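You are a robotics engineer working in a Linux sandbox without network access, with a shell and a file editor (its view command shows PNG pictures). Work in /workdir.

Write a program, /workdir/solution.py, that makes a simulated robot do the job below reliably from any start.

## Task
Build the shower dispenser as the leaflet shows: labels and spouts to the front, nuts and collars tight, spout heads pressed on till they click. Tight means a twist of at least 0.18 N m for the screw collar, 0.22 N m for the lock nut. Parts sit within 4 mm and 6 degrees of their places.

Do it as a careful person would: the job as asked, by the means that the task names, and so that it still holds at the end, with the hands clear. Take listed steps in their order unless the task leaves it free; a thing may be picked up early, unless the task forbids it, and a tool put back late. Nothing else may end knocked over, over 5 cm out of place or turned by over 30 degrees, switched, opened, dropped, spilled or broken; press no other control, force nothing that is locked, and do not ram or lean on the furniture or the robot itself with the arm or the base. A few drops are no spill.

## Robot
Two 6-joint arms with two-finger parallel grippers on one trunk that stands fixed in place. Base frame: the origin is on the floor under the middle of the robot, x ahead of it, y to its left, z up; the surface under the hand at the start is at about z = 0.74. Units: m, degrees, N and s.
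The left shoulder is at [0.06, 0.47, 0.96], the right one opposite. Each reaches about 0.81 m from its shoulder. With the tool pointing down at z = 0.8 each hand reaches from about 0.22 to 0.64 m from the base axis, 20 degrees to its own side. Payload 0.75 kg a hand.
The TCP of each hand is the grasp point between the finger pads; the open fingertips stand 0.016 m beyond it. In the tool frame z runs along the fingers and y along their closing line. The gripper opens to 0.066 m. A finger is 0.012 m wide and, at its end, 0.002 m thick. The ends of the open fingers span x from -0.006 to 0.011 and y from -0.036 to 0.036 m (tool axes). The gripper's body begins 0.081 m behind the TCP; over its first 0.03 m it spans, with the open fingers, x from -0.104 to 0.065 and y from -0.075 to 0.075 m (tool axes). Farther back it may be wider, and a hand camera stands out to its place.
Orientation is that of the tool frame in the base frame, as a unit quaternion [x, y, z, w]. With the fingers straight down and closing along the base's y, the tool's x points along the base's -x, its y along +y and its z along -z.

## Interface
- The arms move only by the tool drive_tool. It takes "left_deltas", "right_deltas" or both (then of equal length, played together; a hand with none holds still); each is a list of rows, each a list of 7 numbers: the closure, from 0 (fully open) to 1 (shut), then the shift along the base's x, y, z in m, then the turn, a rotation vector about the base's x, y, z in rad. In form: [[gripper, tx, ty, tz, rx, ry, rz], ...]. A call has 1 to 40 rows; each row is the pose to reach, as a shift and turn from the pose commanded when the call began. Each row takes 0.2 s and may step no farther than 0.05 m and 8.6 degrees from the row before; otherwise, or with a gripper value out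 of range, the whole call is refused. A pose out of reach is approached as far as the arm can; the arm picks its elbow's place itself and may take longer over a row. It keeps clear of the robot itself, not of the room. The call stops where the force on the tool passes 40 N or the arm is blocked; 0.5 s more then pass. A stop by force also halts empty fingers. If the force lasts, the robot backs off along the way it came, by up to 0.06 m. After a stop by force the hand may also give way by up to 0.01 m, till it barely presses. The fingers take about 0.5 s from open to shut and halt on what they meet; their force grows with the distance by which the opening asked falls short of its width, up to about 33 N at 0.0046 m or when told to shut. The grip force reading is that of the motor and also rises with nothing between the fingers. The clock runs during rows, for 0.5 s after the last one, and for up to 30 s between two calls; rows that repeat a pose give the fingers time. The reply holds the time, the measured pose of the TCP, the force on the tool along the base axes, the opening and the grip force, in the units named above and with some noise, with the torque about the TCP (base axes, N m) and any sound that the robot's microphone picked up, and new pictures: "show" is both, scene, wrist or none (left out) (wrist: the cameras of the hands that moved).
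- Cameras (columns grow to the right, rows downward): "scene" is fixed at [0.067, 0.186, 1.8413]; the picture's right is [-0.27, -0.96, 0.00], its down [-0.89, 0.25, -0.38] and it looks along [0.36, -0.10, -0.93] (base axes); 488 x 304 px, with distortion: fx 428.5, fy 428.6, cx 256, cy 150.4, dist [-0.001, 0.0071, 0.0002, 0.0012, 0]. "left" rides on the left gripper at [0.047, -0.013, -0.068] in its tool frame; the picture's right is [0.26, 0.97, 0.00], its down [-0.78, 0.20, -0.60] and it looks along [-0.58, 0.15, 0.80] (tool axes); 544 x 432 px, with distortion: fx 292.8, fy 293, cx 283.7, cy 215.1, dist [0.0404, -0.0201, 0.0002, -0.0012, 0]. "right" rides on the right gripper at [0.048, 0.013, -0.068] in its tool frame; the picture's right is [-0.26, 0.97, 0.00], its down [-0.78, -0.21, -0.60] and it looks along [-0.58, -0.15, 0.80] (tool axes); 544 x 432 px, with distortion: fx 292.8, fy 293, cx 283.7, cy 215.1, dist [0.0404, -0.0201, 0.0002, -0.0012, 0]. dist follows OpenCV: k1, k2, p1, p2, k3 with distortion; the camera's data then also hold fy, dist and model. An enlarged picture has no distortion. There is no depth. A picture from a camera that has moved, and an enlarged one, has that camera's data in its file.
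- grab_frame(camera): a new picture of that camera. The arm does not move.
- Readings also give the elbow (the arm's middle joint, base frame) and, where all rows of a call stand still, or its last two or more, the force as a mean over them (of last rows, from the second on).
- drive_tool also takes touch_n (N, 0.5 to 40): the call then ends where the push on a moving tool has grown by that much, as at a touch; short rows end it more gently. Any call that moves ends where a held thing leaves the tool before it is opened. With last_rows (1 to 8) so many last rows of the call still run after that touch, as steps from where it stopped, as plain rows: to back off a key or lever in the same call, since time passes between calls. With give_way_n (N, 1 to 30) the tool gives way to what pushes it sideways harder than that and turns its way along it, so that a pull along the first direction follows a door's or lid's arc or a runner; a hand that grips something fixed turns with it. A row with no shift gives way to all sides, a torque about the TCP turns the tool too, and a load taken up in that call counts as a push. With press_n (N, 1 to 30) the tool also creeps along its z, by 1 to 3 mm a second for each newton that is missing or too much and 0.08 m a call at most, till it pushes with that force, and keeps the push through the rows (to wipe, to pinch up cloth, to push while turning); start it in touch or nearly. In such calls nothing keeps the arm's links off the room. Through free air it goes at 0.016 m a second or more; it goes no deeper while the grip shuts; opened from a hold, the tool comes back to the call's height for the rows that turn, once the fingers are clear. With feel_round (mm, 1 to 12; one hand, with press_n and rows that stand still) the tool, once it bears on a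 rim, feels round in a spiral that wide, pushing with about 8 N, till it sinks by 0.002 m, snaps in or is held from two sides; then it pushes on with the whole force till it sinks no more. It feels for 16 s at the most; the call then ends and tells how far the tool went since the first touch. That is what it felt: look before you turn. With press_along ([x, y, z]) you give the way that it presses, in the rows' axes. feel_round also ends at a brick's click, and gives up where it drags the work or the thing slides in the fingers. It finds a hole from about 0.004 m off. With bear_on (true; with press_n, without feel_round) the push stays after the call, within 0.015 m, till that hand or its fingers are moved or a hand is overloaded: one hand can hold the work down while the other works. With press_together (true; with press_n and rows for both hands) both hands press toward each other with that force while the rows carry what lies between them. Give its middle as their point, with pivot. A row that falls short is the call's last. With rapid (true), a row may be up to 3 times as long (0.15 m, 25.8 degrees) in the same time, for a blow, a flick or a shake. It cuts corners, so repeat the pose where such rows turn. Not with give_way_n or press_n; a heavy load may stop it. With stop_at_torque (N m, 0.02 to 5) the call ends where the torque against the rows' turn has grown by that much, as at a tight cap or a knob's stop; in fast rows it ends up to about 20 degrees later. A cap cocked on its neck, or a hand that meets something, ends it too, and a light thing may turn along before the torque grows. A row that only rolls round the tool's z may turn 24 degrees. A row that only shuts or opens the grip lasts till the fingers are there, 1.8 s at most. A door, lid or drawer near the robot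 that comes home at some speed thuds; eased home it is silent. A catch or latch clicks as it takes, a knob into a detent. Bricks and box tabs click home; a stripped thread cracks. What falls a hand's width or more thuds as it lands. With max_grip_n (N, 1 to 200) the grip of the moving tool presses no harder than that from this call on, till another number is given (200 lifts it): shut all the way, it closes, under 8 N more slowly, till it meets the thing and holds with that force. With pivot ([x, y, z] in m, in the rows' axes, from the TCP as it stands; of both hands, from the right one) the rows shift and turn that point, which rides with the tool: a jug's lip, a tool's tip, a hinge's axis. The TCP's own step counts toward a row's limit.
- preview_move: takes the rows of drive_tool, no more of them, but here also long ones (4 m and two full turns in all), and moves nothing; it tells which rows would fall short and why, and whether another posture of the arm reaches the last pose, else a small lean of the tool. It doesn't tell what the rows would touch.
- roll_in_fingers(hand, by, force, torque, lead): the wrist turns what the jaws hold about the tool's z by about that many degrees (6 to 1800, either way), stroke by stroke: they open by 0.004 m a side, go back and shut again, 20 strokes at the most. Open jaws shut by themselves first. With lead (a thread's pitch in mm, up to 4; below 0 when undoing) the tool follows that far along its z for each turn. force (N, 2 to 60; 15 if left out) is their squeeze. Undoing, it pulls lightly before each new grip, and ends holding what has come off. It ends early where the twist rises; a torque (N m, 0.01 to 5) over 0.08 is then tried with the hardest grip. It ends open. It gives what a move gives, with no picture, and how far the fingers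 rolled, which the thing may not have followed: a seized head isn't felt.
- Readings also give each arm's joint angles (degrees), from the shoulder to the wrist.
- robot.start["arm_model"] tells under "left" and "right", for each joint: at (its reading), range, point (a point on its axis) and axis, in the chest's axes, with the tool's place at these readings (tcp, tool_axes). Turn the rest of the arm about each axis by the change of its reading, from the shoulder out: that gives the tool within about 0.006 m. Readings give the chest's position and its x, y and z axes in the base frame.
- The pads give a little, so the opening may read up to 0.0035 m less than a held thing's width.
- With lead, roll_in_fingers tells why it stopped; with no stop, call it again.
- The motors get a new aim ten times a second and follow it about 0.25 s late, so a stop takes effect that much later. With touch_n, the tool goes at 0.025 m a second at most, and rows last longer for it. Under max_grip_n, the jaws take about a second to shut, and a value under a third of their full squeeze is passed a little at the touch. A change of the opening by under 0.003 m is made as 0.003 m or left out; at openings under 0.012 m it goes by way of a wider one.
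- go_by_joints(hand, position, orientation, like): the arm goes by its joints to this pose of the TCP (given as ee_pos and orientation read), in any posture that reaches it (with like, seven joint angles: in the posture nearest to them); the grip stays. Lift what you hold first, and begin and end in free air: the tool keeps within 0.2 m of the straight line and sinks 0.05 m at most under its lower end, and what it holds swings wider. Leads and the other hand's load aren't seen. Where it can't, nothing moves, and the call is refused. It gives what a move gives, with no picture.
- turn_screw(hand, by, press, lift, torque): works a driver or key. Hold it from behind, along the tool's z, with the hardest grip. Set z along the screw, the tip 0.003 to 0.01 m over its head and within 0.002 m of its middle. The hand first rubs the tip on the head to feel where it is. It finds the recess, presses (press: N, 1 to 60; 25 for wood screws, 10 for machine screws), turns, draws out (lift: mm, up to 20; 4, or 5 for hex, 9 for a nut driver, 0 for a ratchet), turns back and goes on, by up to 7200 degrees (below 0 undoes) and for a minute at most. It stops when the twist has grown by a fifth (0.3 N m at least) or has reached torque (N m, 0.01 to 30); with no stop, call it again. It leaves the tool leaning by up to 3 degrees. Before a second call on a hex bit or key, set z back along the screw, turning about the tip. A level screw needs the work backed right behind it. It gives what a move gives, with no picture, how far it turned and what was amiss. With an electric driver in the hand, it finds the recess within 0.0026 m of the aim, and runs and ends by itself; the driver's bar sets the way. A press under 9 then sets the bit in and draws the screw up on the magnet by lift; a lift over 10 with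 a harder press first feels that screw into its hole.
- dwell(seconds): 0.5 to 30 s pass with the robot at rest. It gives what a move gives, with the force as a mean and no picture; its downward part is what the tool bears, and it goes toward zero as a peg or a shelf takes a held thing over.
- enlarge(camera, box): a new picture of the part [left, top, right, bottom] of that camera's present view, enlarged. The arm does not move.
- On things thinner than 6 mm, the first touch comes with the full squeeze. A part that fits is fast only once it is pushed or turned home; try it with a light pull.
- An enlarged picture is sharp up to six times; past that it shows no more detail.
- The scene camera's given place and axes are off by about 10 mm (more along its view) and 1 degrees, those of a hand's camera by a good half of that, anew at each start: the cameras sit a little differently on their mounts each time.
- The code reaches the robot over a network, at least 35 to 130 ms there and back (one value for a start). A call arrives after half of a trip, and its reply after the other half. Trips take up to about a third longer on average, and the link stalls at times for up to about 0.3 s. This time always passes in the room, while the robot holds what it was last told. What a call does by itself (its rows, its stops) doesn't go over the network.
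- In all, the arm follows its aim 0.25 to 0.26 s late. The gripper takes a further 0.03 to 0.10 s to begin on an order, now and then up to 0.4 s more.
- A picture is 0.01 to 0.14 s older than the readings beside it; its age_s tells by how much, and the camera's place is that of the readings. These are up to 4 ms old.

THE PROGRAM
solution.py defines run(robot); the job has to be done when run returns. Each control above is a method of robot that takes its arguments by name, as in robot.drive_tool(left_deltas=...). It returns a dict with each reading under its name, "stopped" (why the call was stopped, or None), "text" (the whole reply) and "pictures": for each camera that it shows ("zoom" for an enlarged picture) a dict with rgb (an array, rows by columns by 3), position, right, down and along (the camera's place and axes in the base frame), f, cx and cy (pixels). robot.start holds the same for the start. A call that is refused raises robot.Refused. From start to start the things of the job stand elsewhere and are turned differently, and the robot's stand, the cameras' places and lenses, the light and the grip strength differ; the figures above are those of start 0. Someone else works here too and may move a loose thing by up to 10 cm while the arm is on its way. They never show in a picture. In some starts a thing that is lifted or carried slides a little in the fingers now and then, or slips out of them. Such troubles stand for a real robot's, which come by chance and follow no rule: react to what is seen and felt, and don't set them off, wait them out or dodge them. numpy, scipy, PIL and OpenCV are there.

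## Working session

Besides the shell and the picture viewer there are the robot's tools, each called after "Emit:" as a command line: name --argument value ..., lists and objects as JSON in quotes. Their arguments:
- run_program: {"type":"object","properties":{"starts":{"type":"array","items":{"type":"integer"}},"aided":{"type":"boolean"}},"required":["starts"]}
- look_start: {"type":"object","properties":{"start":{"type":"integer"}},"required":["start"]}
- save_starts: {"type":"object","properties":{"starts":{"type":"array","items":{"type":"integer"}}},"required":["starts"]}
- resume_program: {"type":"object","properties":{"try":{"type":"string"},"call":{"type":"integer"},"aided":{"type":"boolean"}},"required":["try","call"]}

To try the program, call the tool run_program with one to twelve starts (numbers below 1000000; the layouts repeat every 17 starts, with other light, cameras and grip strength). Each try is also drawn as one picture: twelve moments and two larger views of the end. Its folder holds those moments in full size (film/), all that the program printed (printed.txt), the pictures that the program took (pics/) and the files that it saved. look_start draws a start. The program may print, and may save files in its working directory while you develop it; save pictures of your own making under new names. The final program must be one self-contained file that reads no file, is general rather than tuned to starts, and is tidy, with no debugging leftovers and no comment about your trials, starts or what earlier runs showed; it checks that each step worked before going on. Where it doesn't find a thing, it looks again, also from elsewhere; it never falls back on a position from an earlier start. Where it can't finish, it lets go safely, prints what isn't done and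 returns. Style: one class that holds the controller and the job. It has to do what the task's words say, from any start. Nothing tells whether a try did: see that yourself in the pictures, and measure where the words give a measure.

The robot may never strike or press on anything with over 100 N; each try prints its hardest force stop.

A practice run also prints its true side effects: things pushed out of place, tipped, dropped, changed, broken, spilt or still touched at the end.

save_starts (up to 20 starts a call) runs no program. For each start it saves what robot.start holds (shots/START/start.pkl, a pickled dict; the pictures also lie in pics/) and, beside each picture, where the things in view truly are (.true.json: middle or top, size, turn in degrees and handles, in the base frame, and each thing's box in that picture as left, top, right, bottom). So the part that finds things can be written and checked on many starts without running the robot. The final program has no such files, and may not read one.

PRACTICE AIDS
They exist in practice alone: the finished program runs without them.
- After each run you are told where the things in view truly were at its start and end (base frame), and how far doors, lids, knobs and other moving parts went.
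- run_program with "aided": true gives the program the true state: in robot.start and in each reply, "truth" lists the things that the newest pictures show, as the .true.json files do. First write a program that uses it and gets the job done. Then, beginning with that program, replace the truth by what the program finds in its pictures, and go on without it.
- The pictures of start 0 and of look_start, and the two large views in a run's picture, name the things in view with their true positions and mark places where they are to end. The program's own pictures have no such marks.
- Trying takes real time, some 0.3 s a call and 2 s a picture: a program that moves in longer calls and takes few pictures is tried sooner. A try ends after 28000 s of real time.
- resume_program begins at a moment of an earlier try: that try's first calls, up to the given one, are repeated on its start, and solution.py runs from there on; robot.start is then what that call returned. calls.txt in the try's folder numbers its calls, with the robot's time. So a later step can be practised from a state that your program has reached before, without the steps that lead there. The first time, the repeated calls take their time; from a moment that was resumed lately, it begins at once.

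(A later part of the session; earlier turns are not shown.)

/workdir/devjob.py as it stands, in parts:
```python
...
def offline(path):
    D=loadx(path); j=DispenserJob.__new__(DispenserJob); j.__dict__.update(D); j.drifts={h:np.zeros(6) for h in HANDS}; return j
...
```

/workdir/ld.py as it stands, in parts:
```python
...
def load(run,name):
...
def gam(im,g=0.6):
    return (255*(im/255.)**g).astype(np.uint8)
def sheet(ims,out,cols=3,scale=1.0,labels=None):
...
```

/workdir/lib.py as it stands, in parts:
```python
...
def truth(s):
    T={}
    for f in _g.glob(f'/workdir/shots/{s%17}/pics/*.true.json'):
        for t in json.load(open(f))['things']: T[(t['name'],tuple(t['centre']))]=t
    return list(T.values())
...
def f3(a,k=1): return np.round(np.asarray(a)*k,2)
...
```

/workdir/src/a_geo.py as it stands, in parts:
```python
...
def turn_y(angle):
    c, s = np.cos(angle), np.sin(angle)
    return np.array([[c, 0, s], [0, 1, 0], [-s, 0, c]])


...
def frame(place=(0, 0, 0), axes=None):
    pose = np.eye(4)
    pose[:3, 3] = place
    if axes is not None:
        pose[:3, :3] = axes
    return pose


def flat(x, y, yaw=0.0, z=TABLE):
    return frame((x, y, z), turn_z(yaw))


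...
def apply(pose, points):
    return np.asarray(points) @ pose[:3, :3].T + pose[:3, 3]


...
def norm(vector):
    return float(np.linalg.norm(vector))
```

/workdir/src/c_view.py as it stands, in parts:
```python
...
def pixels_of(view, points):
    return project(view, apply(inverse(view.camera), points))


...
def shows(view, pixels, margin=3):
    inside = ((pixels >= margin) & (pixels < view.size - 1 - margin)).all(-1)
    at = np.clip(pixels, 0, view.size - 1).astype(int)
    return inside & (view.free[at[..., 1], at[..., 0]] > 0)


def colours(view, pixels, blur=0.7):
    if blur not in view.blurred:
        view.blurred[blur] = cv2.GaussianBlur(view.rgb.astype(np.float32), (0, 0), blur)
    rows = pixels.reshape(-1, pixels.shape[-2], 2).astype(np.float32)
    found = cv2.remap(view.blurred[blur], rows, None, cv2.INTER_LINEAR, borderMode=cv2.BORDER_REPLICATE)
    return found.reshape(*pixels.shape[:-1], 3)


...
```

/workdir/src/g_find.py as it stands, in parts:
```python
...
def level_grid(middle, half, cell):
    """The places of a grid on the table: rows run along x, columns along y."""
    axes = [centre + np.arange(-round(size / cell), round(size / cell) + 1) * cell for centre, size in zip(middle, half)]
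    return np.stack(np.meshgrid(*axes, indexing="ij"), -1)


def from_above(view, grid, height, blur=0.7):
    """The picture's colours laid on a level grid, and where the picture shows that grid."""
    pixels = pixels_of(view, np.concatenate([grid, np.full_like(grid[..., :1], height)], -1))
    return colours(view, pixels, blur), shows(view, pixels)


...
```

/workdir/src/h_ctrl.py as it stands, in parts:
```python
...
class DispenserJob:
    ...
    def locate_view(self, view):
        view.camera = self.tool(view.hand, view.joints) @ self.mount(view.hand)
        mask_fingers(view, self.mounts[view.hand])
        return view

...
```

```bash
cd /workdir && cat lib.py devjob.py solution.py fs.py; tail -n 4 runs/028_start*/log.txt
```

```text
import glob as _g,pickle,json,os,sys,time
_src="\n\n".join(open(_f).read() for _f in sorted(_g.glob("/workdir/src/*.py"))); import linecache as _lc; _lc.cache["SRC"]=(len(_src),None,_src.splitlines(True),"SRC"); exec(compile(_src,"SRC","exec"))
sys.path.insert(0,'/workdir')
from scipy.optimize import least_squares
from ld import gam,sheet
np.set_printoptions(linewidth=200,suppress=True)
def draw(v,pts,scale=1.5,g=0.6,col=(255,0,0),im=None):
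    if im is None: im=cv2.resize(gam(v.rgb,g),None,fx=scale,fy=scale,interpolation=cv2.INTER_CUBIC)
    for u in pts:
        if abs(u).max()<5000: cv2.circle(im,tuple(np.round(((u+.5)*scale-.5)*16).astype(int)),14,col,-1,cv2.LINE_AA,4)
    return im
def truth(s):
    T={}
    for f in _g.glob(f'/workdir/shots/{s%17}/pics/*.true.json'):
        for t in json.load(open(f))['things']: T[(t['name'],tuple(t['centre']))]=t
    return list(T.values())
def pack(v):
    d=dict(vars(v)); d['rgb']=cv2.imencode('.png',v.rgb)[1]; d['blurred']={}; d['free']=None; return d
def unpack(d):
    v=SimpleNamespace(**d); v.rgb=cv2.imdecode(d['rgb'],1); v.free=np.ones(v.rgb.shape[:2],np.uint8); v.blurred={}; return v
def f3(a,k=1): return np.round(np.asarray(a)*k,2)
def six(g): return np.round(np.asarray(g)*np.r_[[1e3]*3,[1/DEG]*3],2)
def freefit(views,build,place,G,gsig,n_pose,psig,iters=6,reach0=6,groups=None,spacing=4,ps=None,wid0=2.5,others=None):
    """joint fit of named geometry G (build(ns)->pieces) and per-group pose values; place(v,p)->model in camera"""
    global steps_along
    keep_steps=steps_along
    steps_along=lambda l,sp:(np.arange(max(2,round(round(l+.137,-1)/sp)))+.5)/max(2,round(round(l+.137,-1)/sp))
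    groups=groups or list(range(len(views))); ng=max(groups)+1
    g0=np.array(list(G.values()),float); g=g0.copy(); ps=np.zeros((ng,n_pose)) if ps is None else ps.copy(); k=len(g)
    gs=np.array([gsig.get(n,gsig['*']) for n in G]); mk=lambda g:sample_shape(build(SimpleNamespace(**dict(zip(G,g)))),spacing)
    for it in range(iters):
        wid=max(0.7,wid0*0.7**it)
        H=np.zeros((k+ng*n_pose,)*2); b=np.zeros(len(H)); S=mk(g); Sd=[mk(g+1e-3*e) for e in np.eye(k)]; sh=[]
        for v,gi in zip(views,groups):
            M=place(v,ps[gi]); eye=inverse(M)[:3,3]
            pts,ways=shape_edges(S,eye); px=project(v,apply(M,pts))
            keep=shows(v,px)&~hidden_by(S,pts,eye)
            if keep.sum()<3: sh.append(0); continue
            runs=(project(v,apply(M,pts+ways/2))-project(v,apply(M,pts-ways/2)))[keep]; n=unit(runs[:,::-1]*(1,-1)); px=px[keep]
            J=np.zeros((len(px),k+n_pose))
            for a in range(k):
                q=shape_edges(Sd[a],eye)[0]
                if len(q)==len(pts): J[:,a]=((project(v,apply(M,q[keep]))-px)*n).sum(1)/1e-3
            for a in range(n_pose):
                J[:,k+a]=((project(v,apply(place(v,ps[gi]+1e-5*np.eye(n_pose)[a]),pts[keep]))-px)*n).sum(1)/1e-5
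            off,st=edge_peaks(v,px,runs,n,int(max(reach0,3*wid))); v.blurred={}
            vote=st/(1+(off/wid)**2)**2; bi=vote.argmax(1); vote=vote[np.arange(len(bi)),bi]; off=off[np.arange(len(bi)),bi]
            ix=np.r_[np.arange(k),k+gi*n_pose+np.arange(n_pose)]; w=vote/max(1,wid**2)
            H[np.ix_(ix,ix)]+=(J.T*w)@J; b[ix]+=(w*off)@J; sh.append(vote.mean())
        pr=1/np.r_[gs,np.tile(psig,ng)]**2
        d=np.linalg.solve(H+np.diag(pr),b-pr*np.r_[g-g0,ps.ravel()])
        g+=d[:k]; ps+=d[k:].reshape(ng,n_pose)
    sd=np.sqrt(np.diag(np.linalg.inv(H+np.diag(pr))))[:k]; S=mk(g); steps_along=keep_steps
    print('share',np.round(sh,2) if len(sh)<20 else np.mean(sh)); print(', '.join(f'{n}={a:.2f}'+('?' if s>.3 else '') for n,a,s in zip(G,g,sd)))
    return dict(zip(G,g)),ps,S
exec(open('/workdir/lib.py').read())
class Dev(DispenserJob):
    def __init__(s,robot):
        sys.stdout=open('log.txt','w',buffering=1); s.views=[]; s.t0=time.time(); s.tag=''; s.extra={}
        super().__init__(robot)
    def look(s,hand,box=None):
        v=super().look(hand,box); v.tag=s.tag; s.views.append(v); return v
    def zoom_at(s,hand,P,k):
        p=dict(cx=283.7,cy=215.1,f=292.8); c=apply(inverse(s.tool(hand)@s.mount(hand)),P)
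        u=p['cx']+p['f']*c[0]/c[2]; v=p['cy']+p['f']*c[1]/c[2]; w,h=544/k/2,432/k/2
        u=np.clip(u,w,544-w); v=np.clip(v,h,432-h); return s.look(hand,[u-w,v-h,u+w,v+h])
    def save(s,name='x'):
        pickle.dump(dict(views=[pack(v) for v in s.views],sightings=s.sightings,mounts=s.mounts,errors=s.errors,base=s.base,extra=s.extra,rec=s.robot.rec if isinstance(s.robot,Count) else None,moves=getattr(s,'moves',None)),open(name+'.pkl','wb'))
def loadx(path):
    D=pickle.load(open(_g.glob(path+'/x.pkl')[0],'rb')); D['views']=[unpack(d) for d in D['views']]; return D
def which(robot):
    p=robot.start['left_ee_pos']+robot.start['right_ee_pos'] if isinstance(robot.start['left_ee_pos'],list) else np.r_[robot.start['left_ee_pos'],robot.start['right_ee_pos']]
    P=[pickle.load(open(f'/workdir/shots/{s}/start.pkl','rb')) for s in range(17)]
    return int(np.argmin([norm(np.r_[q['left_ee_pos'],q['right_ee_pos']]-p) for q in P]))
CORN=np.array([(x,y,z) for x in (-.104,.07) for y in (-.075,.075) for z in (-.06,-.13)]+[(0,-.035,.016),(0,.035,.016)])
def offline(path):
    D=loadx(path); j=DispenserJob.__new__(DispenserJob); j.__dict__.update(D); j.drifts={h:np.zeros(6) for h in HANDS}; return j
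KIND={'flask':FLASK,'sign':SIGN,'pan':PAN,'grid':GRID,'yoke':YOKE,'nut':NUT,'insert':PUMP,'collar':COLLAR,'head':HEAD}
def furnish(j,s,extra=()):
    """dev: things from the truth"""
    j.things=j.things[:2]+[thing('base',BASE,j.base),thing('leaflet',LEAFLET,j.base@frame((.19,0,0),turn_y(20*DEG)))]
    for t in truth(s):
        k=KIND[t['name'].split()[-1]]; P=flat(*t['centre'][:2],(t['yaw']+90)*DEG,{SIGN.name:.744,PUMP.name:.748,YOKE.name:.752}.get(k.name,.74))
        if k is HEAD: P=P@frame((.0165,0,0))
        p=thing(t['name'],k.shape,P,k); p.depth={SIGN.name:.01,PUMP.name:.119}.get(k.name,0.); j.things.append(p)
    for k,x,y,a in extra: j.things.append(thing(k.name,k.shape,flat(x,y,a*DEG),k))
    for k,S in ((SIGN,SIGN_RACK),(PUMP,PUMP_RACK),(YOKE,YOKE_RESTS)):
        Q=[p.pose for p in j.things if p.sort is k]; c=np.mean([q[:2,3] for q in Q],0); j.things.append(thing(k.name+' rack',S,flat(*c,yaw_of(Q[0]))))
def parts(j,k): return [p for p in j.things if p.sort is k]
def legstr(l): return f'{l.hand[0]} g{round(l.way.width*1e3)} lean{l.lean} az{l.azimuth}>{l.end_azimuth} c{l.cost:.1f}'
class Count:
    def __init__(s,r,n=0): s.r=r; s.n=n; s.rec=[(n,'start',{},{a:b for a,b in r.start.items() if a not in('pictures','arm_model')})]; s.start=r.start; s.Refused=r.Refused
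    def __getattr__(s,k):
        f=getattr(s.r,k)
        def g(**kw):
            s.n+=1; r=f(**kw)
            s.rec.append((s.n,k,kw,{a:b for a,b in r.items() if a!='pictures'})); return r
        return g
class Lab(Dev):
    def __init__(s,robot,resume=None):
        if resume is None: super().__init__(Count(robot)); s.npic=0; return
        sys.stdout=open('log.txt','w',buffering=1); s.__dict__.update(pickle.load(open(resume,'rb'))); s.views=[]; s.t0=time.time(); s.robot=Count(robot,s.ncall)
        K={k.name:k for k in KIND.values()}
        for t in s.things:
            if t.sort is not None: t.sort=K[t.sort.name]; t.shape=t.sort.shape
    def mark(s,name):
        s.ncall=s.robot.n; d={k:v for k,v in s.__dict__.items() if k not in('robot','views')}; d['reply']={k:v for k,v in s.reply.items() if k!='pictures'}
        pickle.dump(d,open(f'{name}_{s.ncall}.ck','wb')); print('== MARK',name,s.ncall,round(time.time()-s.t0))
    def fit_thing(s,views,one,spread,about=None,guesses=60):
        f=super().fit_thing(views,one,spread,about,guesses); s.npic+=1; v=views[0]
        print(f'  fit#{s.npic} {one.name} {"rest" if about is None else "held"} share {f.share:.2f} n{f.count}',six(f.values))
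        px=pixels_of(v,apply(f.pose,visible_edges(one.shape,f.pose,v.camera[:3,3])[0])); im=draw(v,px[shows(v,px)],1,.6)[::-1,::-1].copy()
        cv2.putText(im,f'{s.npic} {one.name} {f.share:.2f}',(5,20),0,.6,(255,255,0),2); cv2.imwrite(f'fit{s.npic:03d}.jpg',im[...,::-1]); v.fit=(s.npic,one.name,one.pose,f.pose,about,spread); return f
    def glide(s,hand,pose,step=.015,**o):
        r=super().glide(hand,pose,step,**o); L=s.loads[hand]; p=L.hold[:3,3] if L else np.array([.003,0,.009]); T=s.tool(hand)
        print(f'   {s.robot.n} glide{"" if o.get("free",True) else "*"} z{(apply(pose,p)[2]-TABLE)*1e3:.1f} miss',f3(apply(T,p)-apply(pose,p),1e3),'rot',f3(rotvec(T@inverse(pose))/DEG),'push %.1f'%s.push(hand),r['stopped'] or ''); return r
    def drive(s,paths,free=True,lead=0.,**o):
        b={h:(s.joints[h].copy(),s.aims[h].copy(),s.aims_along(h,paths[h],lead)[-1]) for h in paths}; r=super().drive(paths,free,lead,**o)
        for h in paths: s.moves.append(dict(n=s.robot.n,hand=h,q0=b[h][0],aim0=b[h][1],aim=b[h][2],path=np.array(paths[h]),q=s.joints[h].copy(),after=s.aims[h].copy(),free=free,stopped=r['stopped'],F=r[h+'_ft_force'],M=r[h+'_moment'],load=s.loads[h] and s.loads[h].part.name))
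        return r
    moves=[]
    def set_fingers(s,o,**k):
        r=super().set_fingers(o,**k); print('   fingers',{h:(round(w*1e3),r[h+'_gripper_width'],r[h+'_grasp_force']) for h,w in o.items()}); return r
    def note(s,r):
        t=r.get('text','')
        if hasattr(s,'npic') and any(w in t for w in('click','thud','crack','sound','heard')): print('   TEXT',[l for l in t.splitlines() if any(w in l for w in('click','thud','crack','sound','heard'))])
        return super().note(r)
    def relink(s):
        for L in s.loads.values():
            if L: assert any(L.part is t for t in s.things)
    def at(s,x,y,z,d): return berth(s.base@frame(np.array([x,y,z])*MM),d*MM)
    def do(s,p,goal,rests=None):
        for k in range(3):
            try:
                l=s.plan_leg(p,goal,rests); print(p.name,legstr(l)); print(' result',six(s.carry(p,l)))
                if l.place is goal: break
            except Setback as e:
                print(' SETBACK',e)
                for h in HANDS:
                    if s.loads[h]: s.let_go(h); k=9
                if k==9: break
        s.mark(p.name.replace(' ','_'))
def fits(run,ids,out='v/a.png',cols=4,scale=.7):
    d=_g.glob(f'/workdir/runs/{run:03d}_*')[0] if isinstance(run,int) else run
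    sheet([cv2.imread(f'{d}/fit{i:03d}.jpg')[...,::-1] for i in ids],out,cols,scale)
def observe(j,h,P,want,d=.3,n=3000):
    """dev: put the idle camera at about this direction of view"""
    o=HANDS[1-HANDS.index(h)]; B=arm_balls(o,j.true_joints(o,j.joints[o]),.066); rng=np.random.default_rng(0); best=None
    for t in range(n):
        az=np.arctan2(want[1],want[0])+rng.normal()*.4
        M=j.viewpoint(h,P,tool_axes(az+rng.normal()*.3,rng.uniform(0,70)*DEG,az),d*rng.uniform(.9,1.3)); q=j.joints_for(h,M)
        if q is None or q[2]<30*DEG: continue
        c=norm(unit(P-(M@j.mount(h))[:3,3])-unit(np.array(want,float)))
        if best is not None and c>best[0] or j.room(h,q)<.02: continue
        A=arm_balls(h,j.true_joints(h,q),.066)
        if (np.linalg.norm(A[:,None,:3]-B[None,:,:3],axis=2)-A[:,None,3]-B[None,:,3]).min()>.07: best=(c,q)
    j.travel(h,best[1])
def peek(j,h,P,k=6):
    v=j.zoom_at(h,P,k); j.npic+=1; cv2.imwrite(f'fit{j.npic:03d}.jpg',cv2.putText(gam(v.rgb)[::-1,::-1,::-1].copy(),f'{j.npic} c{j.robot.n}',(5,20),0,.6,(0,255,255),2)); print('  peek',j.npic)
def plot(series,out='v/a.png',W=1300,H=170):
    """series: list of (name, [arrays])"""
    ims=[]
    for name,ys in series:
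        im=np.full((H,W,3),255,np.uint8); lo=min(np.min(y) for y in ys); hi=max(np.max(y) for y in ys)+1e-9
        st=10**np.floor(np.log10((hi-lo)/2)); st*=5 if (hi-lo)/st>12 else 2 if (hi-lo)/st>7 else 1
        Y=lambda v:H-8-(np.asarray(v)-lo)/(hi-lo)*(H-16)
        for g in np.arange(np.ceil(lo/st)*st,hi,st): cv2.line(im,(45,int(Y(g))),(W,int(Y(g))),(210,210,210)); cv2.putText(im,'%g'%round(g,4),(0,int(Y(g))+4),0,.4,(0,0,0))
        for y,c in zip(ys,((255,0,0),(0,0,255),(0,150,0),(0,150,200))):
            P=np.c_[50+np.arange(len(y))*(W-60)/max(1,len(y)-1),Y(y)].astype(np.int32); cv2.polylines(im,[P],False,c,1,cv2.LINE_AA)
            for q in P: cv2.circle(im,tuple(q),2,c,-1)
        cv2.putText(im,name,(W-200,14),0,.5,(0,0,0)); ims.append(im)
    cv2.imwrite(out,np.vstack(ims))
def scatter(panels,out='v/a.png',W=440,H=330,cols=3):
    ims=[]
    for name,sets in panels:
        im=np.full((H,W,3),255,np.uint8); A=np.concatenate([np.c_[x,y] for x,y in sets if len(x)]); lo=np.percentile(A,.3,0); hi=np.percentile(A,99.7,0)+1e-9
        P=lambda x,y:(int(40+(x-lo[0])/(hi[0]-lo[0])*(W-50)),int(H-20-(y-lo[1])/(hi[1]-lo[1])*(H-30)))
        for a in (0,1):
            st=10**np.floor(np.log10((hi[a]-lo[a])/2)); st*=5 if (hi[a]-lo[a])/st>14 else 2 if (hi[a]-lo[a])/st>7 else 1
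            for g in np.arange(np.ceil(lo[a]/st)*st,hi[a],st):
                p,q=(P(g,lo[1]),P(g,hi[1])) if a==0 else (P(lo[0],g),P(hi[0],g)); cv2.line(im,p,q,(220,220,220)); cv2.putText(im,'%g'%round(g,4),(p[0]-8,H-5) if a==0 else (0,p[1]+4),0,.38,(0,0,0))
        for (x,y),c in zip(sets,((255,0,0),(0,0,255),(0,150,0),(0,150,200),(200,0,200),(0,0,0))):
            for u,v in zip(x,y): cv2.circle(im,P(u,v),1,c,-1)
        cv2.putText(im,name,(50,14),0,.5,(0,0,0)); ims.append(im)
    while len(ims)%cols: ims.append(ims[0]*0)
    cv2.imwrite(out,np.vstack([np.hstack(ims[i:i+cols]) for i in range(0,len(ims),cols)]))
exec(open('/workdir/devjob.py').read())
def run(robot):
    j=Lab(robot)
    try:
        j.find_mounts()
        for h in HANDS:
            j.first_sight(h)
            j.things=j.things[:2]+[thing('leaflet',LEAFLET,j.base@frame((.15,0,0),turn_y(20*DEG)))]
            j.study_base(h); j.swing({h:j.joints_for(h,frame((.33,SIDE[h]*.25,1.08),tool_axes()))}); j.swing({h:j.park_joints(h)})
            print(h,'base',f3(j.base[:3,3],1e3),yaw_of(j.base)/DEG,f3(j.errors[h]/ERROR_SPREAD),len(j.views),round(time.time()-j.t0))
        j.tag='survey'; j.survey(); j.extra['scene']=j.robot.grab_frame(camera='scene')['pictures']['scene']; j.mark('survey')
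    finally: j.save()
exec(open('/workdir/devjob.py').read())
r=int(sys.argv[1]); L=sorted(_g.glob('/workdir/runs/%03d_*/fit*.jpg'%r)); ids=[int(f[-7:-4]) for f in L]
if len(sys.argv)>4: ids=eval(sys.argv[4])
fits(r,ids,cols=int(sys.argv[2]),scale=float(sys.argv[3]))
==> runs/028_start18/log.txt <==
   fingers {'left': (66, 0.0661, 0.2), 'right': (66, 0.0661, 0.0)}
left base [ 480.56 -121.96  740.  ] -0.436263372250284 [ 0.01  0.06 -0.06  0.24  0.55  0.11  0.    0.03 -0.11 -0.09 -0.04 -0.   -0.06  0.25  0.15 -0.51  0.01  0.02] 25 72
right base [ 481.25 -121.4   740.  ] -0.3680282569380773 [-0.43 -0.2   0.19  0.98  0.61  0.8   0.    0.13 -0.01 -0.01 -0.08 -0.    0.14  0.24  0.09 -0.46  0.32  0.2 ] 44 133
== MARK survey 114 163

==> runs/028_start20/log.txt <==
   fingers {'left': (66, 0.0659, 0.1), 'right': (66, 0.0659, 0.0)}
left base [536.46 -68.44 740.  ] 0.011832783411636415 [ 0.   -0.07  0.06 -0.17  0.19  0.06  0.    0.07 -0.02 -0.09  0.15 -0.   -0.1   0.28  0.06 -0.77 -0.33 -0.2 ] 25 63
right base [538.36 -66.74 740.  ] 0.2170402548859539 [-0.11 -0.06  0.03  0.59 -0.2   0.55  0.   -0.02  0.   -0.1  -0.03 -0.    0.14  0.18  0.04 -0.66  0.18  0.08] 44 120
== MARK survey 114 145

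==> runs/028_start24/log.txt <==
   fingers {'left': (66, 0.0659, 0.0), 'right': (66, 0.0659, 0.1)}
left base [496.67  -7.71 740.  ] 1.2343444729076272 [-0.    0.09 -0.09 -1.25  0.33 -0.98  0.   -0.05 -0.04  0.2  -0.07 -0.   -0.07  0.32  0.18 -0.85 -0.22  0.03] 25 74
right base [488.64 -16.14 740.  ] 0.4840956138117373 [ 0.61  0.02  0.04 -1.09 -0.9  -0.31  0.   -0.02  0.15 -0.25 -0.13  0.    0.42  0.29  0.13 -0.63  0.35 -0.03] 44 134
== MARK survey 114 164

==> runs/028_start26/log.txt <==
   fingers {'left': (66, 0.0659, 0.0), 'right': (66, 0.0659, 0.1)}
left base [540.28  22.75 740.  ] -0.7882553128216504 [-0.   -0.05  0.01  0.66 -0.7   0.64  0.    0.02 -0.03 -0.1  -0.03 -0.    0.05  0.28  0.07 -0.76 -0.22 -0.3 ] 25 71
right base [540.93  23.9  740.  ] -0.7986603040254246 [-0.52 -0.19  0.08  0.73  0.48  0.44  0.    0.12 -0.04 -0.03  0.14 -0.    0.05  0.2   0.04 -0.81  0.15  0.13] 44 130
== MARK survey 114 154

==> runs/028_start29/log.txt <==
   fingers {'left': (66, 0.0661, 0.1), 'right': (66, 0.0661, 0.1)}
left base [534.84  31.12 740.  ] -0.0865366381467281 [-0.   -0.15  0.18 -0.04  0.08 -0.72  0.    0.07  0.03 -0.13 -0.   -0.   -0.07  0.23  0.03 -0.65 -0.02  0.13] 25 72
right base [540.88  37.58 740.  ] 0.7329313374368146 [ 0.09  0.05 -0.02  0.42 -0.75 -0.65  0.    0.03 -0.19 -0.17 -0.22  0.    0.2   0.35  0.17 -1.19  0.29 -0.1 ] 44 134
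== MARK survey 114 159

==> runs/028_start31/log.txt <==
   fingers {'left': (66, 0.066, 0.1), 'right': (66, 0.066, 0.0)}
left base [448.08 -56.21 740.  ] 1.3290774070252325 [-0.    0.13 -0.02 -1.62  0.45 -1.46  0.    0.04 -0.2   0.1   0.08 -0.   -0.04  0.33  0.22 -0.5  -0.28 -0.03] 26 80
right base [432.47 -67.51 740.  ] -0.32427921275241783 [-0.22 -0.09 -0.16  1.07  0.55 -0.46  0.    0.03  0.08  0.01 -0.12  0.    0.    0.01  0.13 -0.38  0.72  0.47] 45 132
== MARK survey 116 156

==> runs/028_start32/log.txt <==
   fingers {'left': (66, 0.066, 0.2), 'right': (66, 0.066, 0.1)}
left base [486.92  26.39 740.  ] -0.3405935795763744 [-0.02 -0.03  0.03  0.47 -0.14 -0.51  0.   -0.02 -0.12 -0.   -0.14 -0.   -0.03  0.17  0.18 -0.45 -0.36 -0.21] 25 76
right base [487.84  28.32 740.  ] -0.322629890178024 [-0.32 -0.08  0.12  0.69  0.35 -0.46  0.   -0.04 -0.28  0.18 -0.18 -0.   -0.11  0.23  0.11 -0.63  0.46  0.42] 44 134
== MARK survey 114 162

==> runs/028_start33/log.txt <==
   fingers {'left': (66, 0.0659, 0.1), 'right': (66, 0.0659, 0.0)}
left base [481.86 -21.52 740.  ] 0.03712128864872385 [ 0.01  0.1  -0.15  0.2   0.83  0.57  0.   -0.12 -0.12  0.08 -0.16 -0.    0.    0.18  0.04 -0.59 -0.22 -0.28] 25 74
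right base [486.46 -17.34 740.  ] 0.5329046051436959 [ 0.17 -0.06 -0.01 -0.05 -0.23 -0.53  0.    0.06  0.04 -0.05 -0.05  0.    0.17  0.2   0.1  -0.62  0.3  -0.01] 44 133
== MARK survey 114 162
```

```bash
cd /workdir && cat > t20.py <<'E'
exec(open('/workdir/devjob.py').read())
s=int(sys.argv[1]); j=offline(f'runs/028_start{s}')
V=[v for v in j.views if v.tag=='survey']
sheet([gam(v.rgb,.7)[::-1,::-1] for v in V],'v/a.png',4,.75)
for t in sorted(truth(s),key=lambda t:t['name']): print(t['name'],t['centre'],t['yaw'])
E
python t20.py 18; cat ld.py | head -30
```

```text
body wash flask [0.564, -0.112, 0.805] 71.0
body wash sign [0.443, 0.19, 0.761] -90.0
conditioner flask [0.548, 0.096, 0.805] -109.0
conditioner sign [0.443, 0.26, 0.761] -90.0
drip grid [0.269, 0.229, 0.754] -98.0
drip pan [0.353, 0.324, 0.749] -99.0
locking yoke [0.292, -0.118, 0.754] -88.0
pump insert [0.562, -0.366, 0.824] -85.0
pump insert [0.567, -0.426, 0.824] -85.0
pump insert [0.572, -0.486, 0.824] -85.0
screw collar [0.581, -0.264, 0.749] -66.0
screw collar [0.437, -0.363, 0.749] 94.0
shampoo flask [0.362, 0.068, 0.805] 87.0
shampoo sign [0.443, 0.12, 0.761] -90.0
spout head [0.333, -0.342, 0.751] -108.0
spout head [0.327, -0.427, 0.751] 61.0
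import pickle,glob,numpy as np,cv2
from PIL import Image, ImageDraw
def load(run,name):
    L=pickle.load(open(glob.glob(f'/workdir/runs/{run:03d}_*/{name}.pkl')[0],'rb'))
    P=[]
    for tag,r in L:
        if tag=='start':
            for c in ('left','right'): P.append((tag,c,r['pictures'][c],r))
        else:
            for c,p in (r.get('pictures') or {}).items():
                P.append((tag,tag.split(':')[1] if c=='zoom' else c,p,r))
    return L,P
def gam(im,g=0.6):
    return (255*(im/255.)**g).astype(np.uint8)
def sheet(ims,out,cols=3,scale=1.0,labels=None):
    ims=[Image.fromarray(i) for i in ims]
    ims=[i.resize((int(i.width*scale),int(i.height*scale)),Image.BICUBIC) for i in ims]
    w=max(i.width for i in ims);h=max(i.height for i in ims)
    M=Image.new('RGB',(w*cols,h*((len(ims)+cols-1)//cols)))
    for k,i in enumerate(ims):
        M.paste(i,((k%cols)*w,(k//cols)*h))
        if labels is not None: ImageDraw.Draw(M).text(((k%cols)*w+3,(k//cols)*h+3),str(labels[k]),fill=(255,255,0))
    M.save(out)
def undist(p):
    if 'dist' not in p: return p['rgb']
    K=np.array([[p['f'],0,p['cx']],[0,p['fy'],p['cy']],[0,0,1]])
    m=cv2.initUndistortRectifyMap(K,np.array(p['dist'],float),None,K,p['rgb'].shape[1::-1],cv2.CV_32FC1)
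    return cv2.remap(p['rgb'],*m,cv2.INTER_CUBIC,borderMode=cv2.BORDER_REPLICATE)
```

View /workdir/v/a.png

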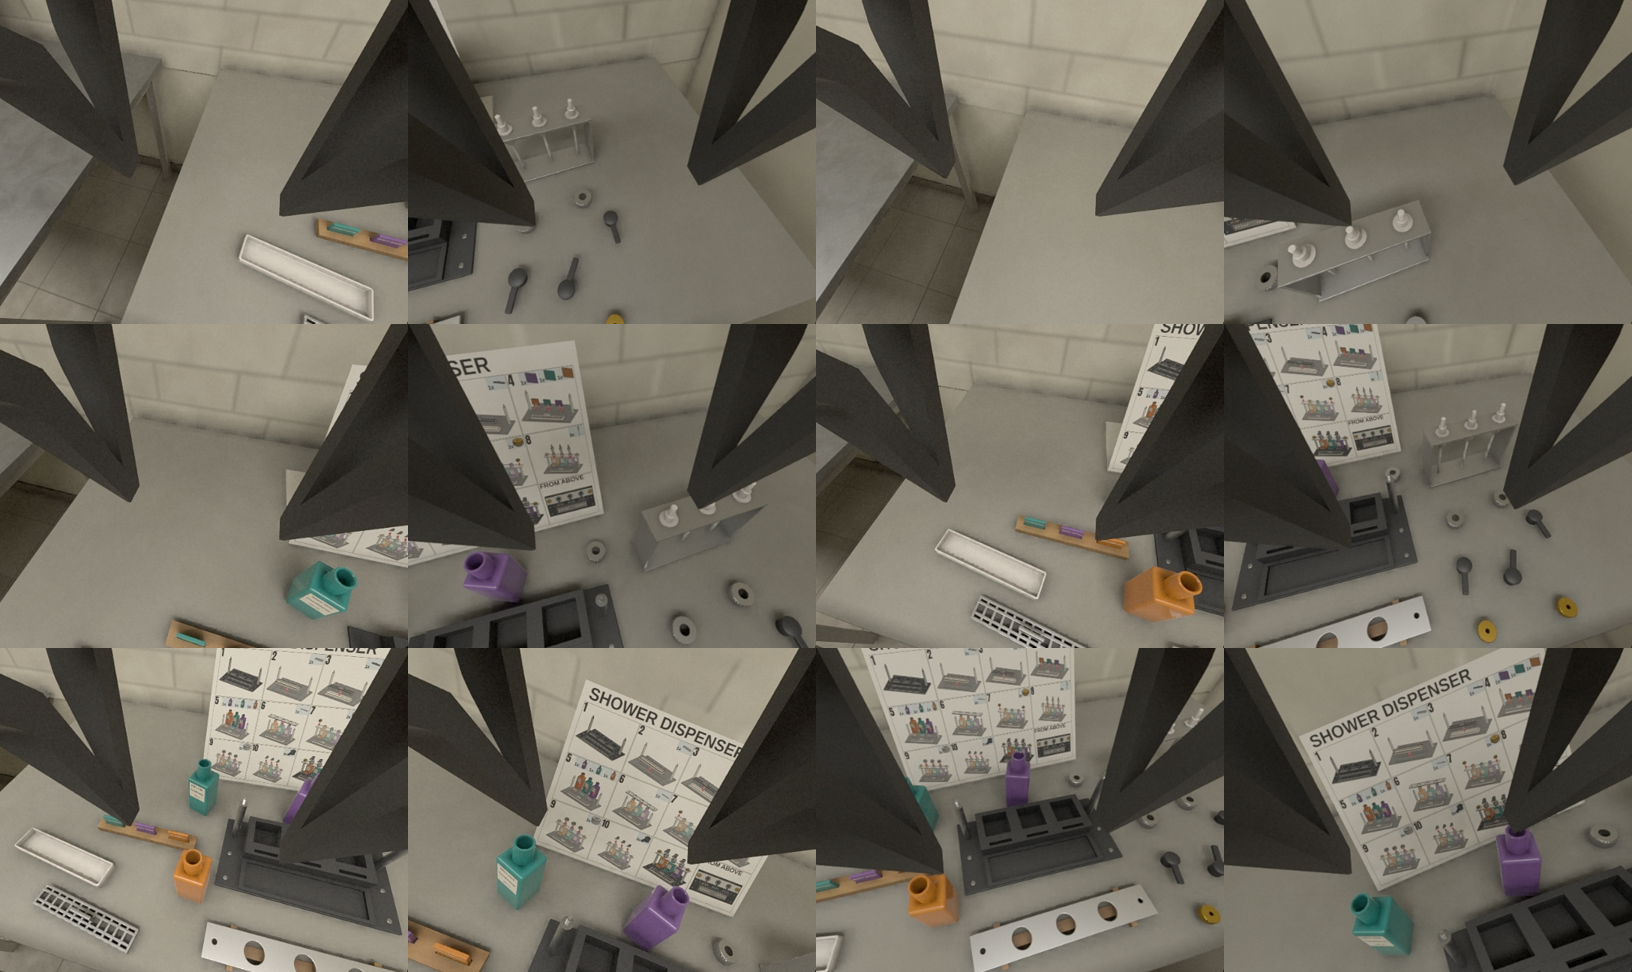

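```bash
cd /workdir && cat > t21.py <<'E'
exec(open('/workdir/devjob.py').read())
L=[]
for s in (18,20,24,26,29,31,32,33):
    D=pickle.load(open(f'runs/028_start{s}/x.pkl','rb')); p=D['extra']['scene']; L.append(gam(p['rgb'],.7)); print(s,f3(p['position']),f3(p['along']),p['f'],p['rgb'].shape)
sheet(L,'v/a.png',3,1.1)
E
python t21.py
```

```text
18 [-0.33  0.96  2.12] [ 0.4  -0.59 -0.71] 428.5 (304, 488, 3)
20 [ 0.15 -0.79  1.48] [ 0.37  0.65 -0.67] 353.7 (304, 488, 3)
24 [0.11 0.79 1.45] [ 0.44 -0.67 -0.6 ] 297.7 (304, 488, 3)
26 [0.01 0.84 1.33] [ 0.43 -0.71 -0.56] 404.8 (304, 488, 3)
29 [ 0.19 -0.44  1.72] [ 0.29  0.42 -0.86] 310.3 (304, 488, 3)
31 [ 0.06 -0.72  1.99] [ 0.26  0.48 -0.84] 354.1 (304, 488, 3)
32 [-0.14  0.68  1.9 ] [ 0.43 -0.46 -0.78] 377.7 (304, 488, 3)
33 [0.16 0.74 1.42] [ 0.39 -0.71 -0.59] 302.9 (304, 488, 3)
```

View /workdir/v/a.png

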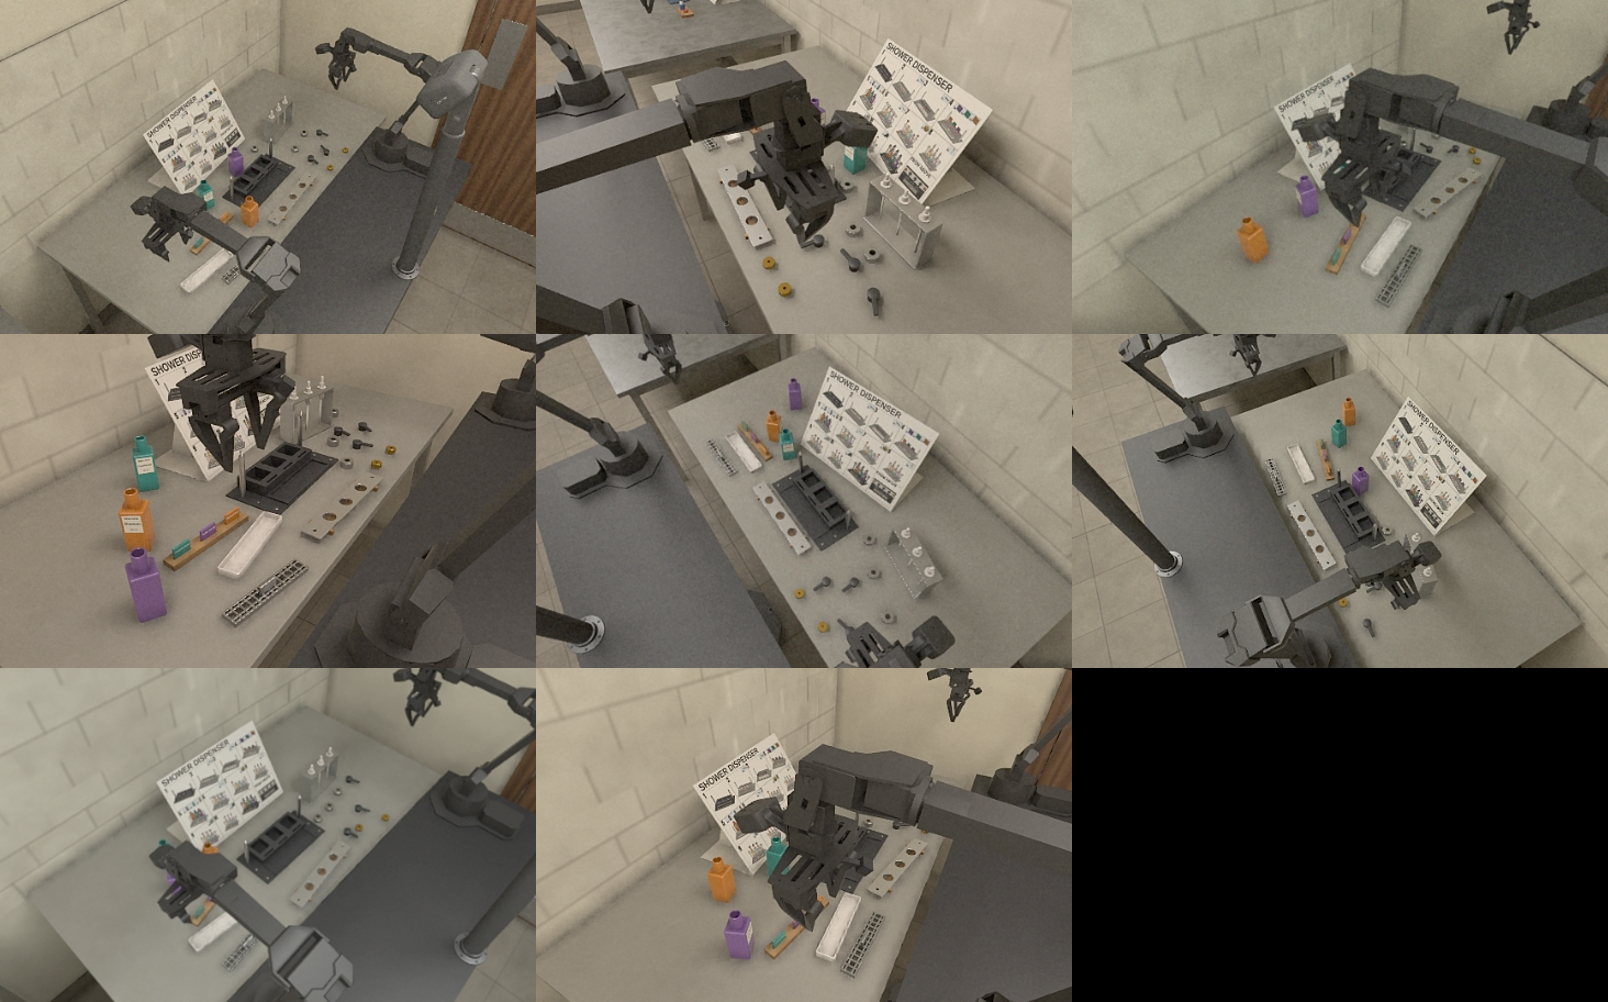

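```bash
cd /workdir && cat > t22.py <<'E'
exec(open('/workdir/devjob.py').read())
L=[]
for s in eval(sys.argv[1]):
    j=offline(f'runs/028_start{s}'); G=level_grid((.5,0),(.35,.7),.002); A=0;W=0
    for v in j.views[6:]:
        j.locate_view(v); im,seen=from_above(v,G,TABLE+.017); v.blurred={}
        d=np.linalg.norm(G-v.camera[:2,3],axis=2); h=v.camera[2,3]-TABLE; w=seen*(h/(h*h+d*d))**5
        A=A+im*w[...,None]; W=W+w
    L.append(gam((A/(W[...,None]+1e-9)).astype(np.uint8),.7)[::-1,::-1])
sheet(L,'v/a.png',2,1.15)
E
python t22.py 18,20,24,26,29,31,32,33
```

```text
(no output)
```

View /workdir/v/a.png

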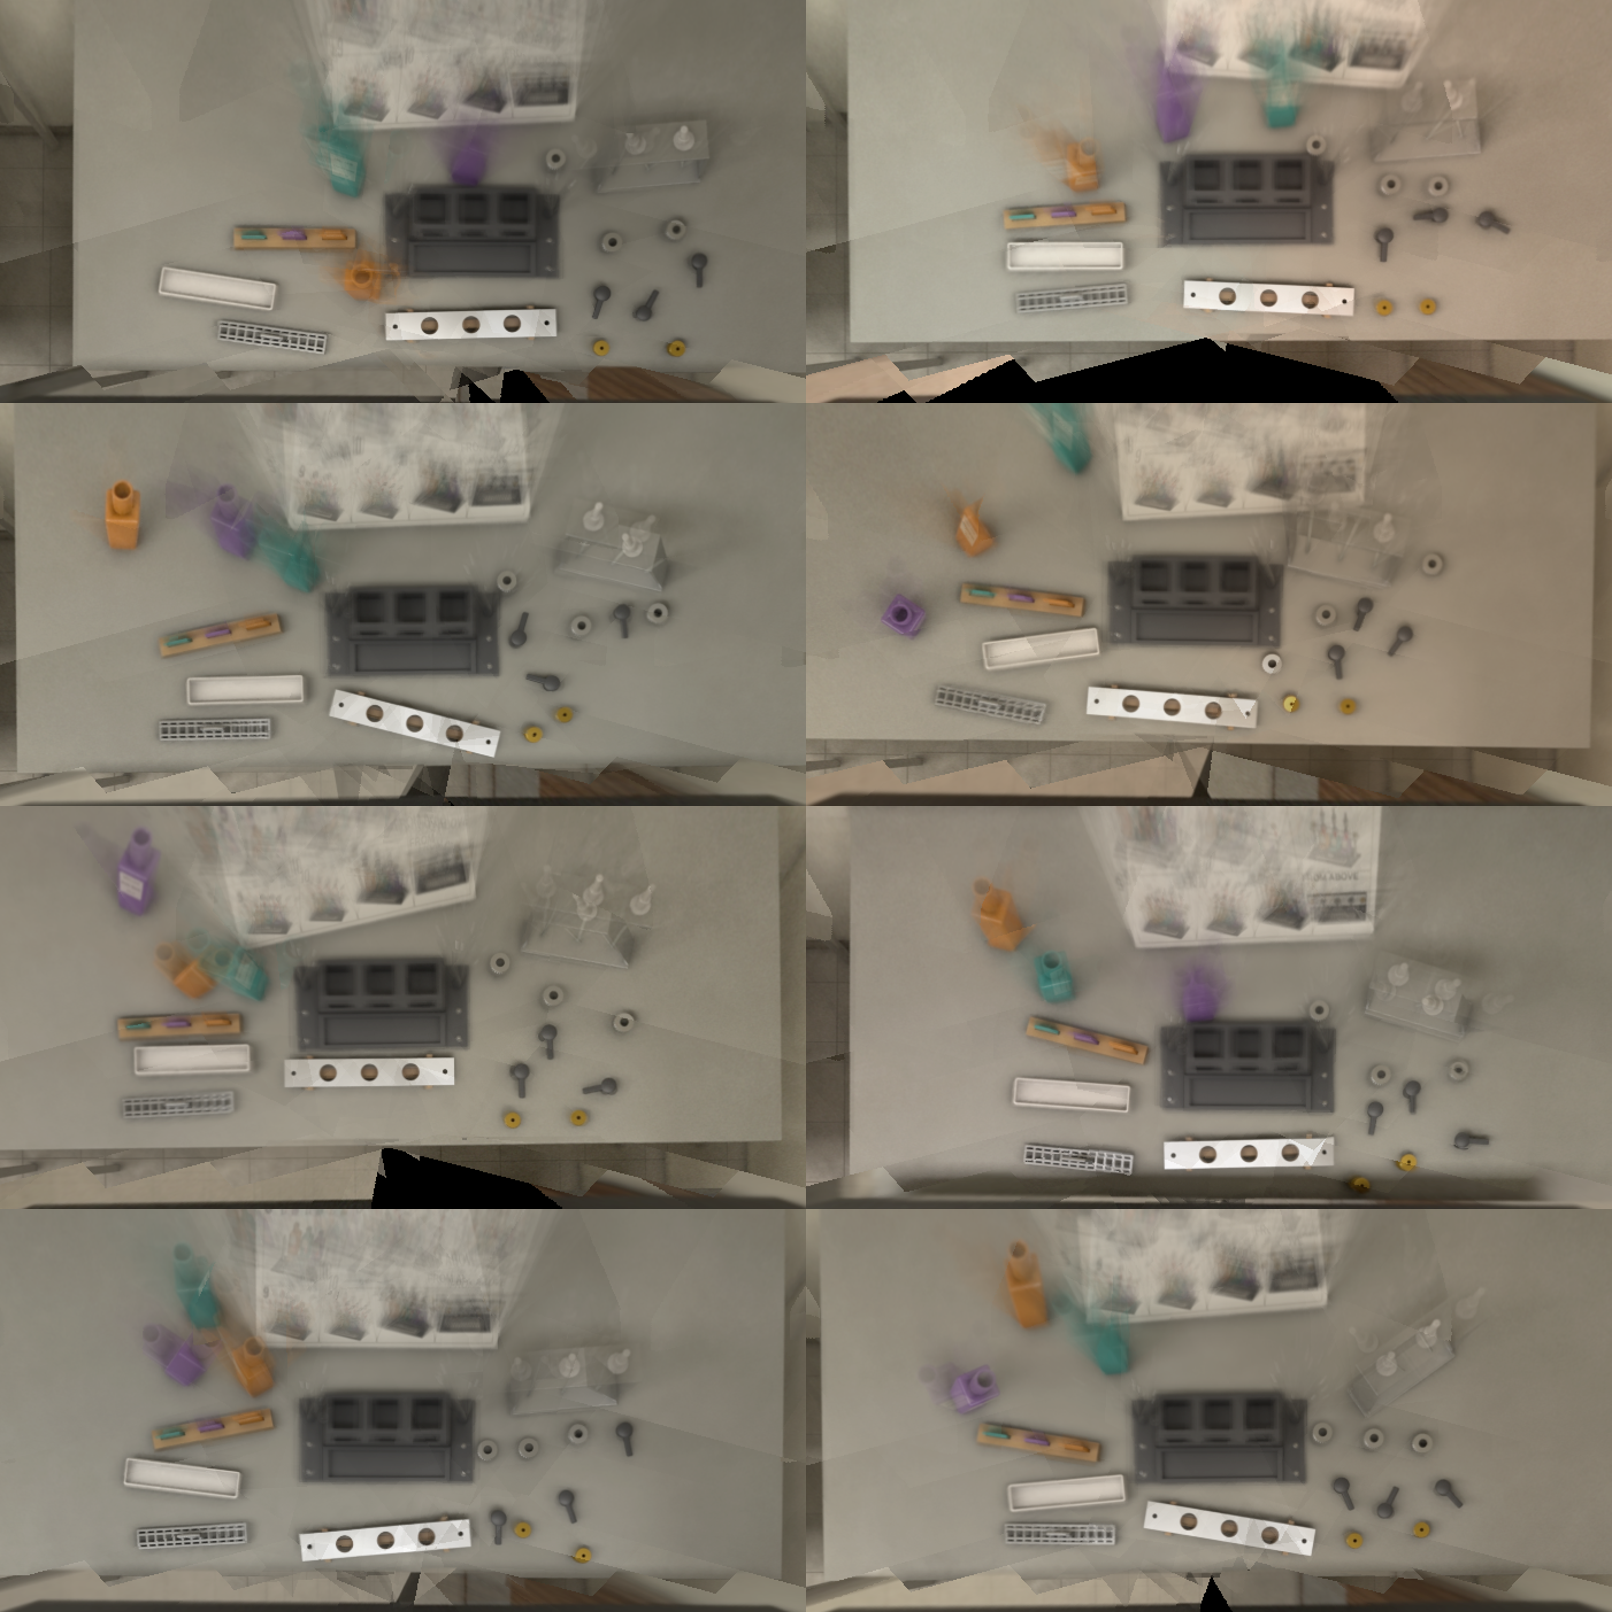

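```bash
cd /workdir && cat > t23.py <<'E'
exec(open('/workdir/devjob.py').read())
j=offline('runs/028_start32')
P=flat(.5+.35-(1345-1209)/1.15*.002,.7-376/1.15*.002,0)@frame(axes=turn_y(20*DEG))
u,w=np.meshgrid(np.arange(.3,-.3,-.001),np.arange(.42,-.03,-.001)); pts=apply(P,np.stack([0*u,u,w],-1))
L=[]
for v in j.views[6:]:
    j.locate_view(v); px=pixels_of(v,pts); s=shows(v,px); L.append((s[40:420,80:520].mean(),(colours(v,px)*s[...,None]).astype(np.uint8))); v.blurred={}
L.sort(key=lambda a:-a[0]); print(P[:3,3])
sheet([gam(a[1],.8) for a in L[:4]],'v/a.png',2,1.25)
E
python t23.py
```

```text
[0.61347826 0.04608696 0.74      ]
```

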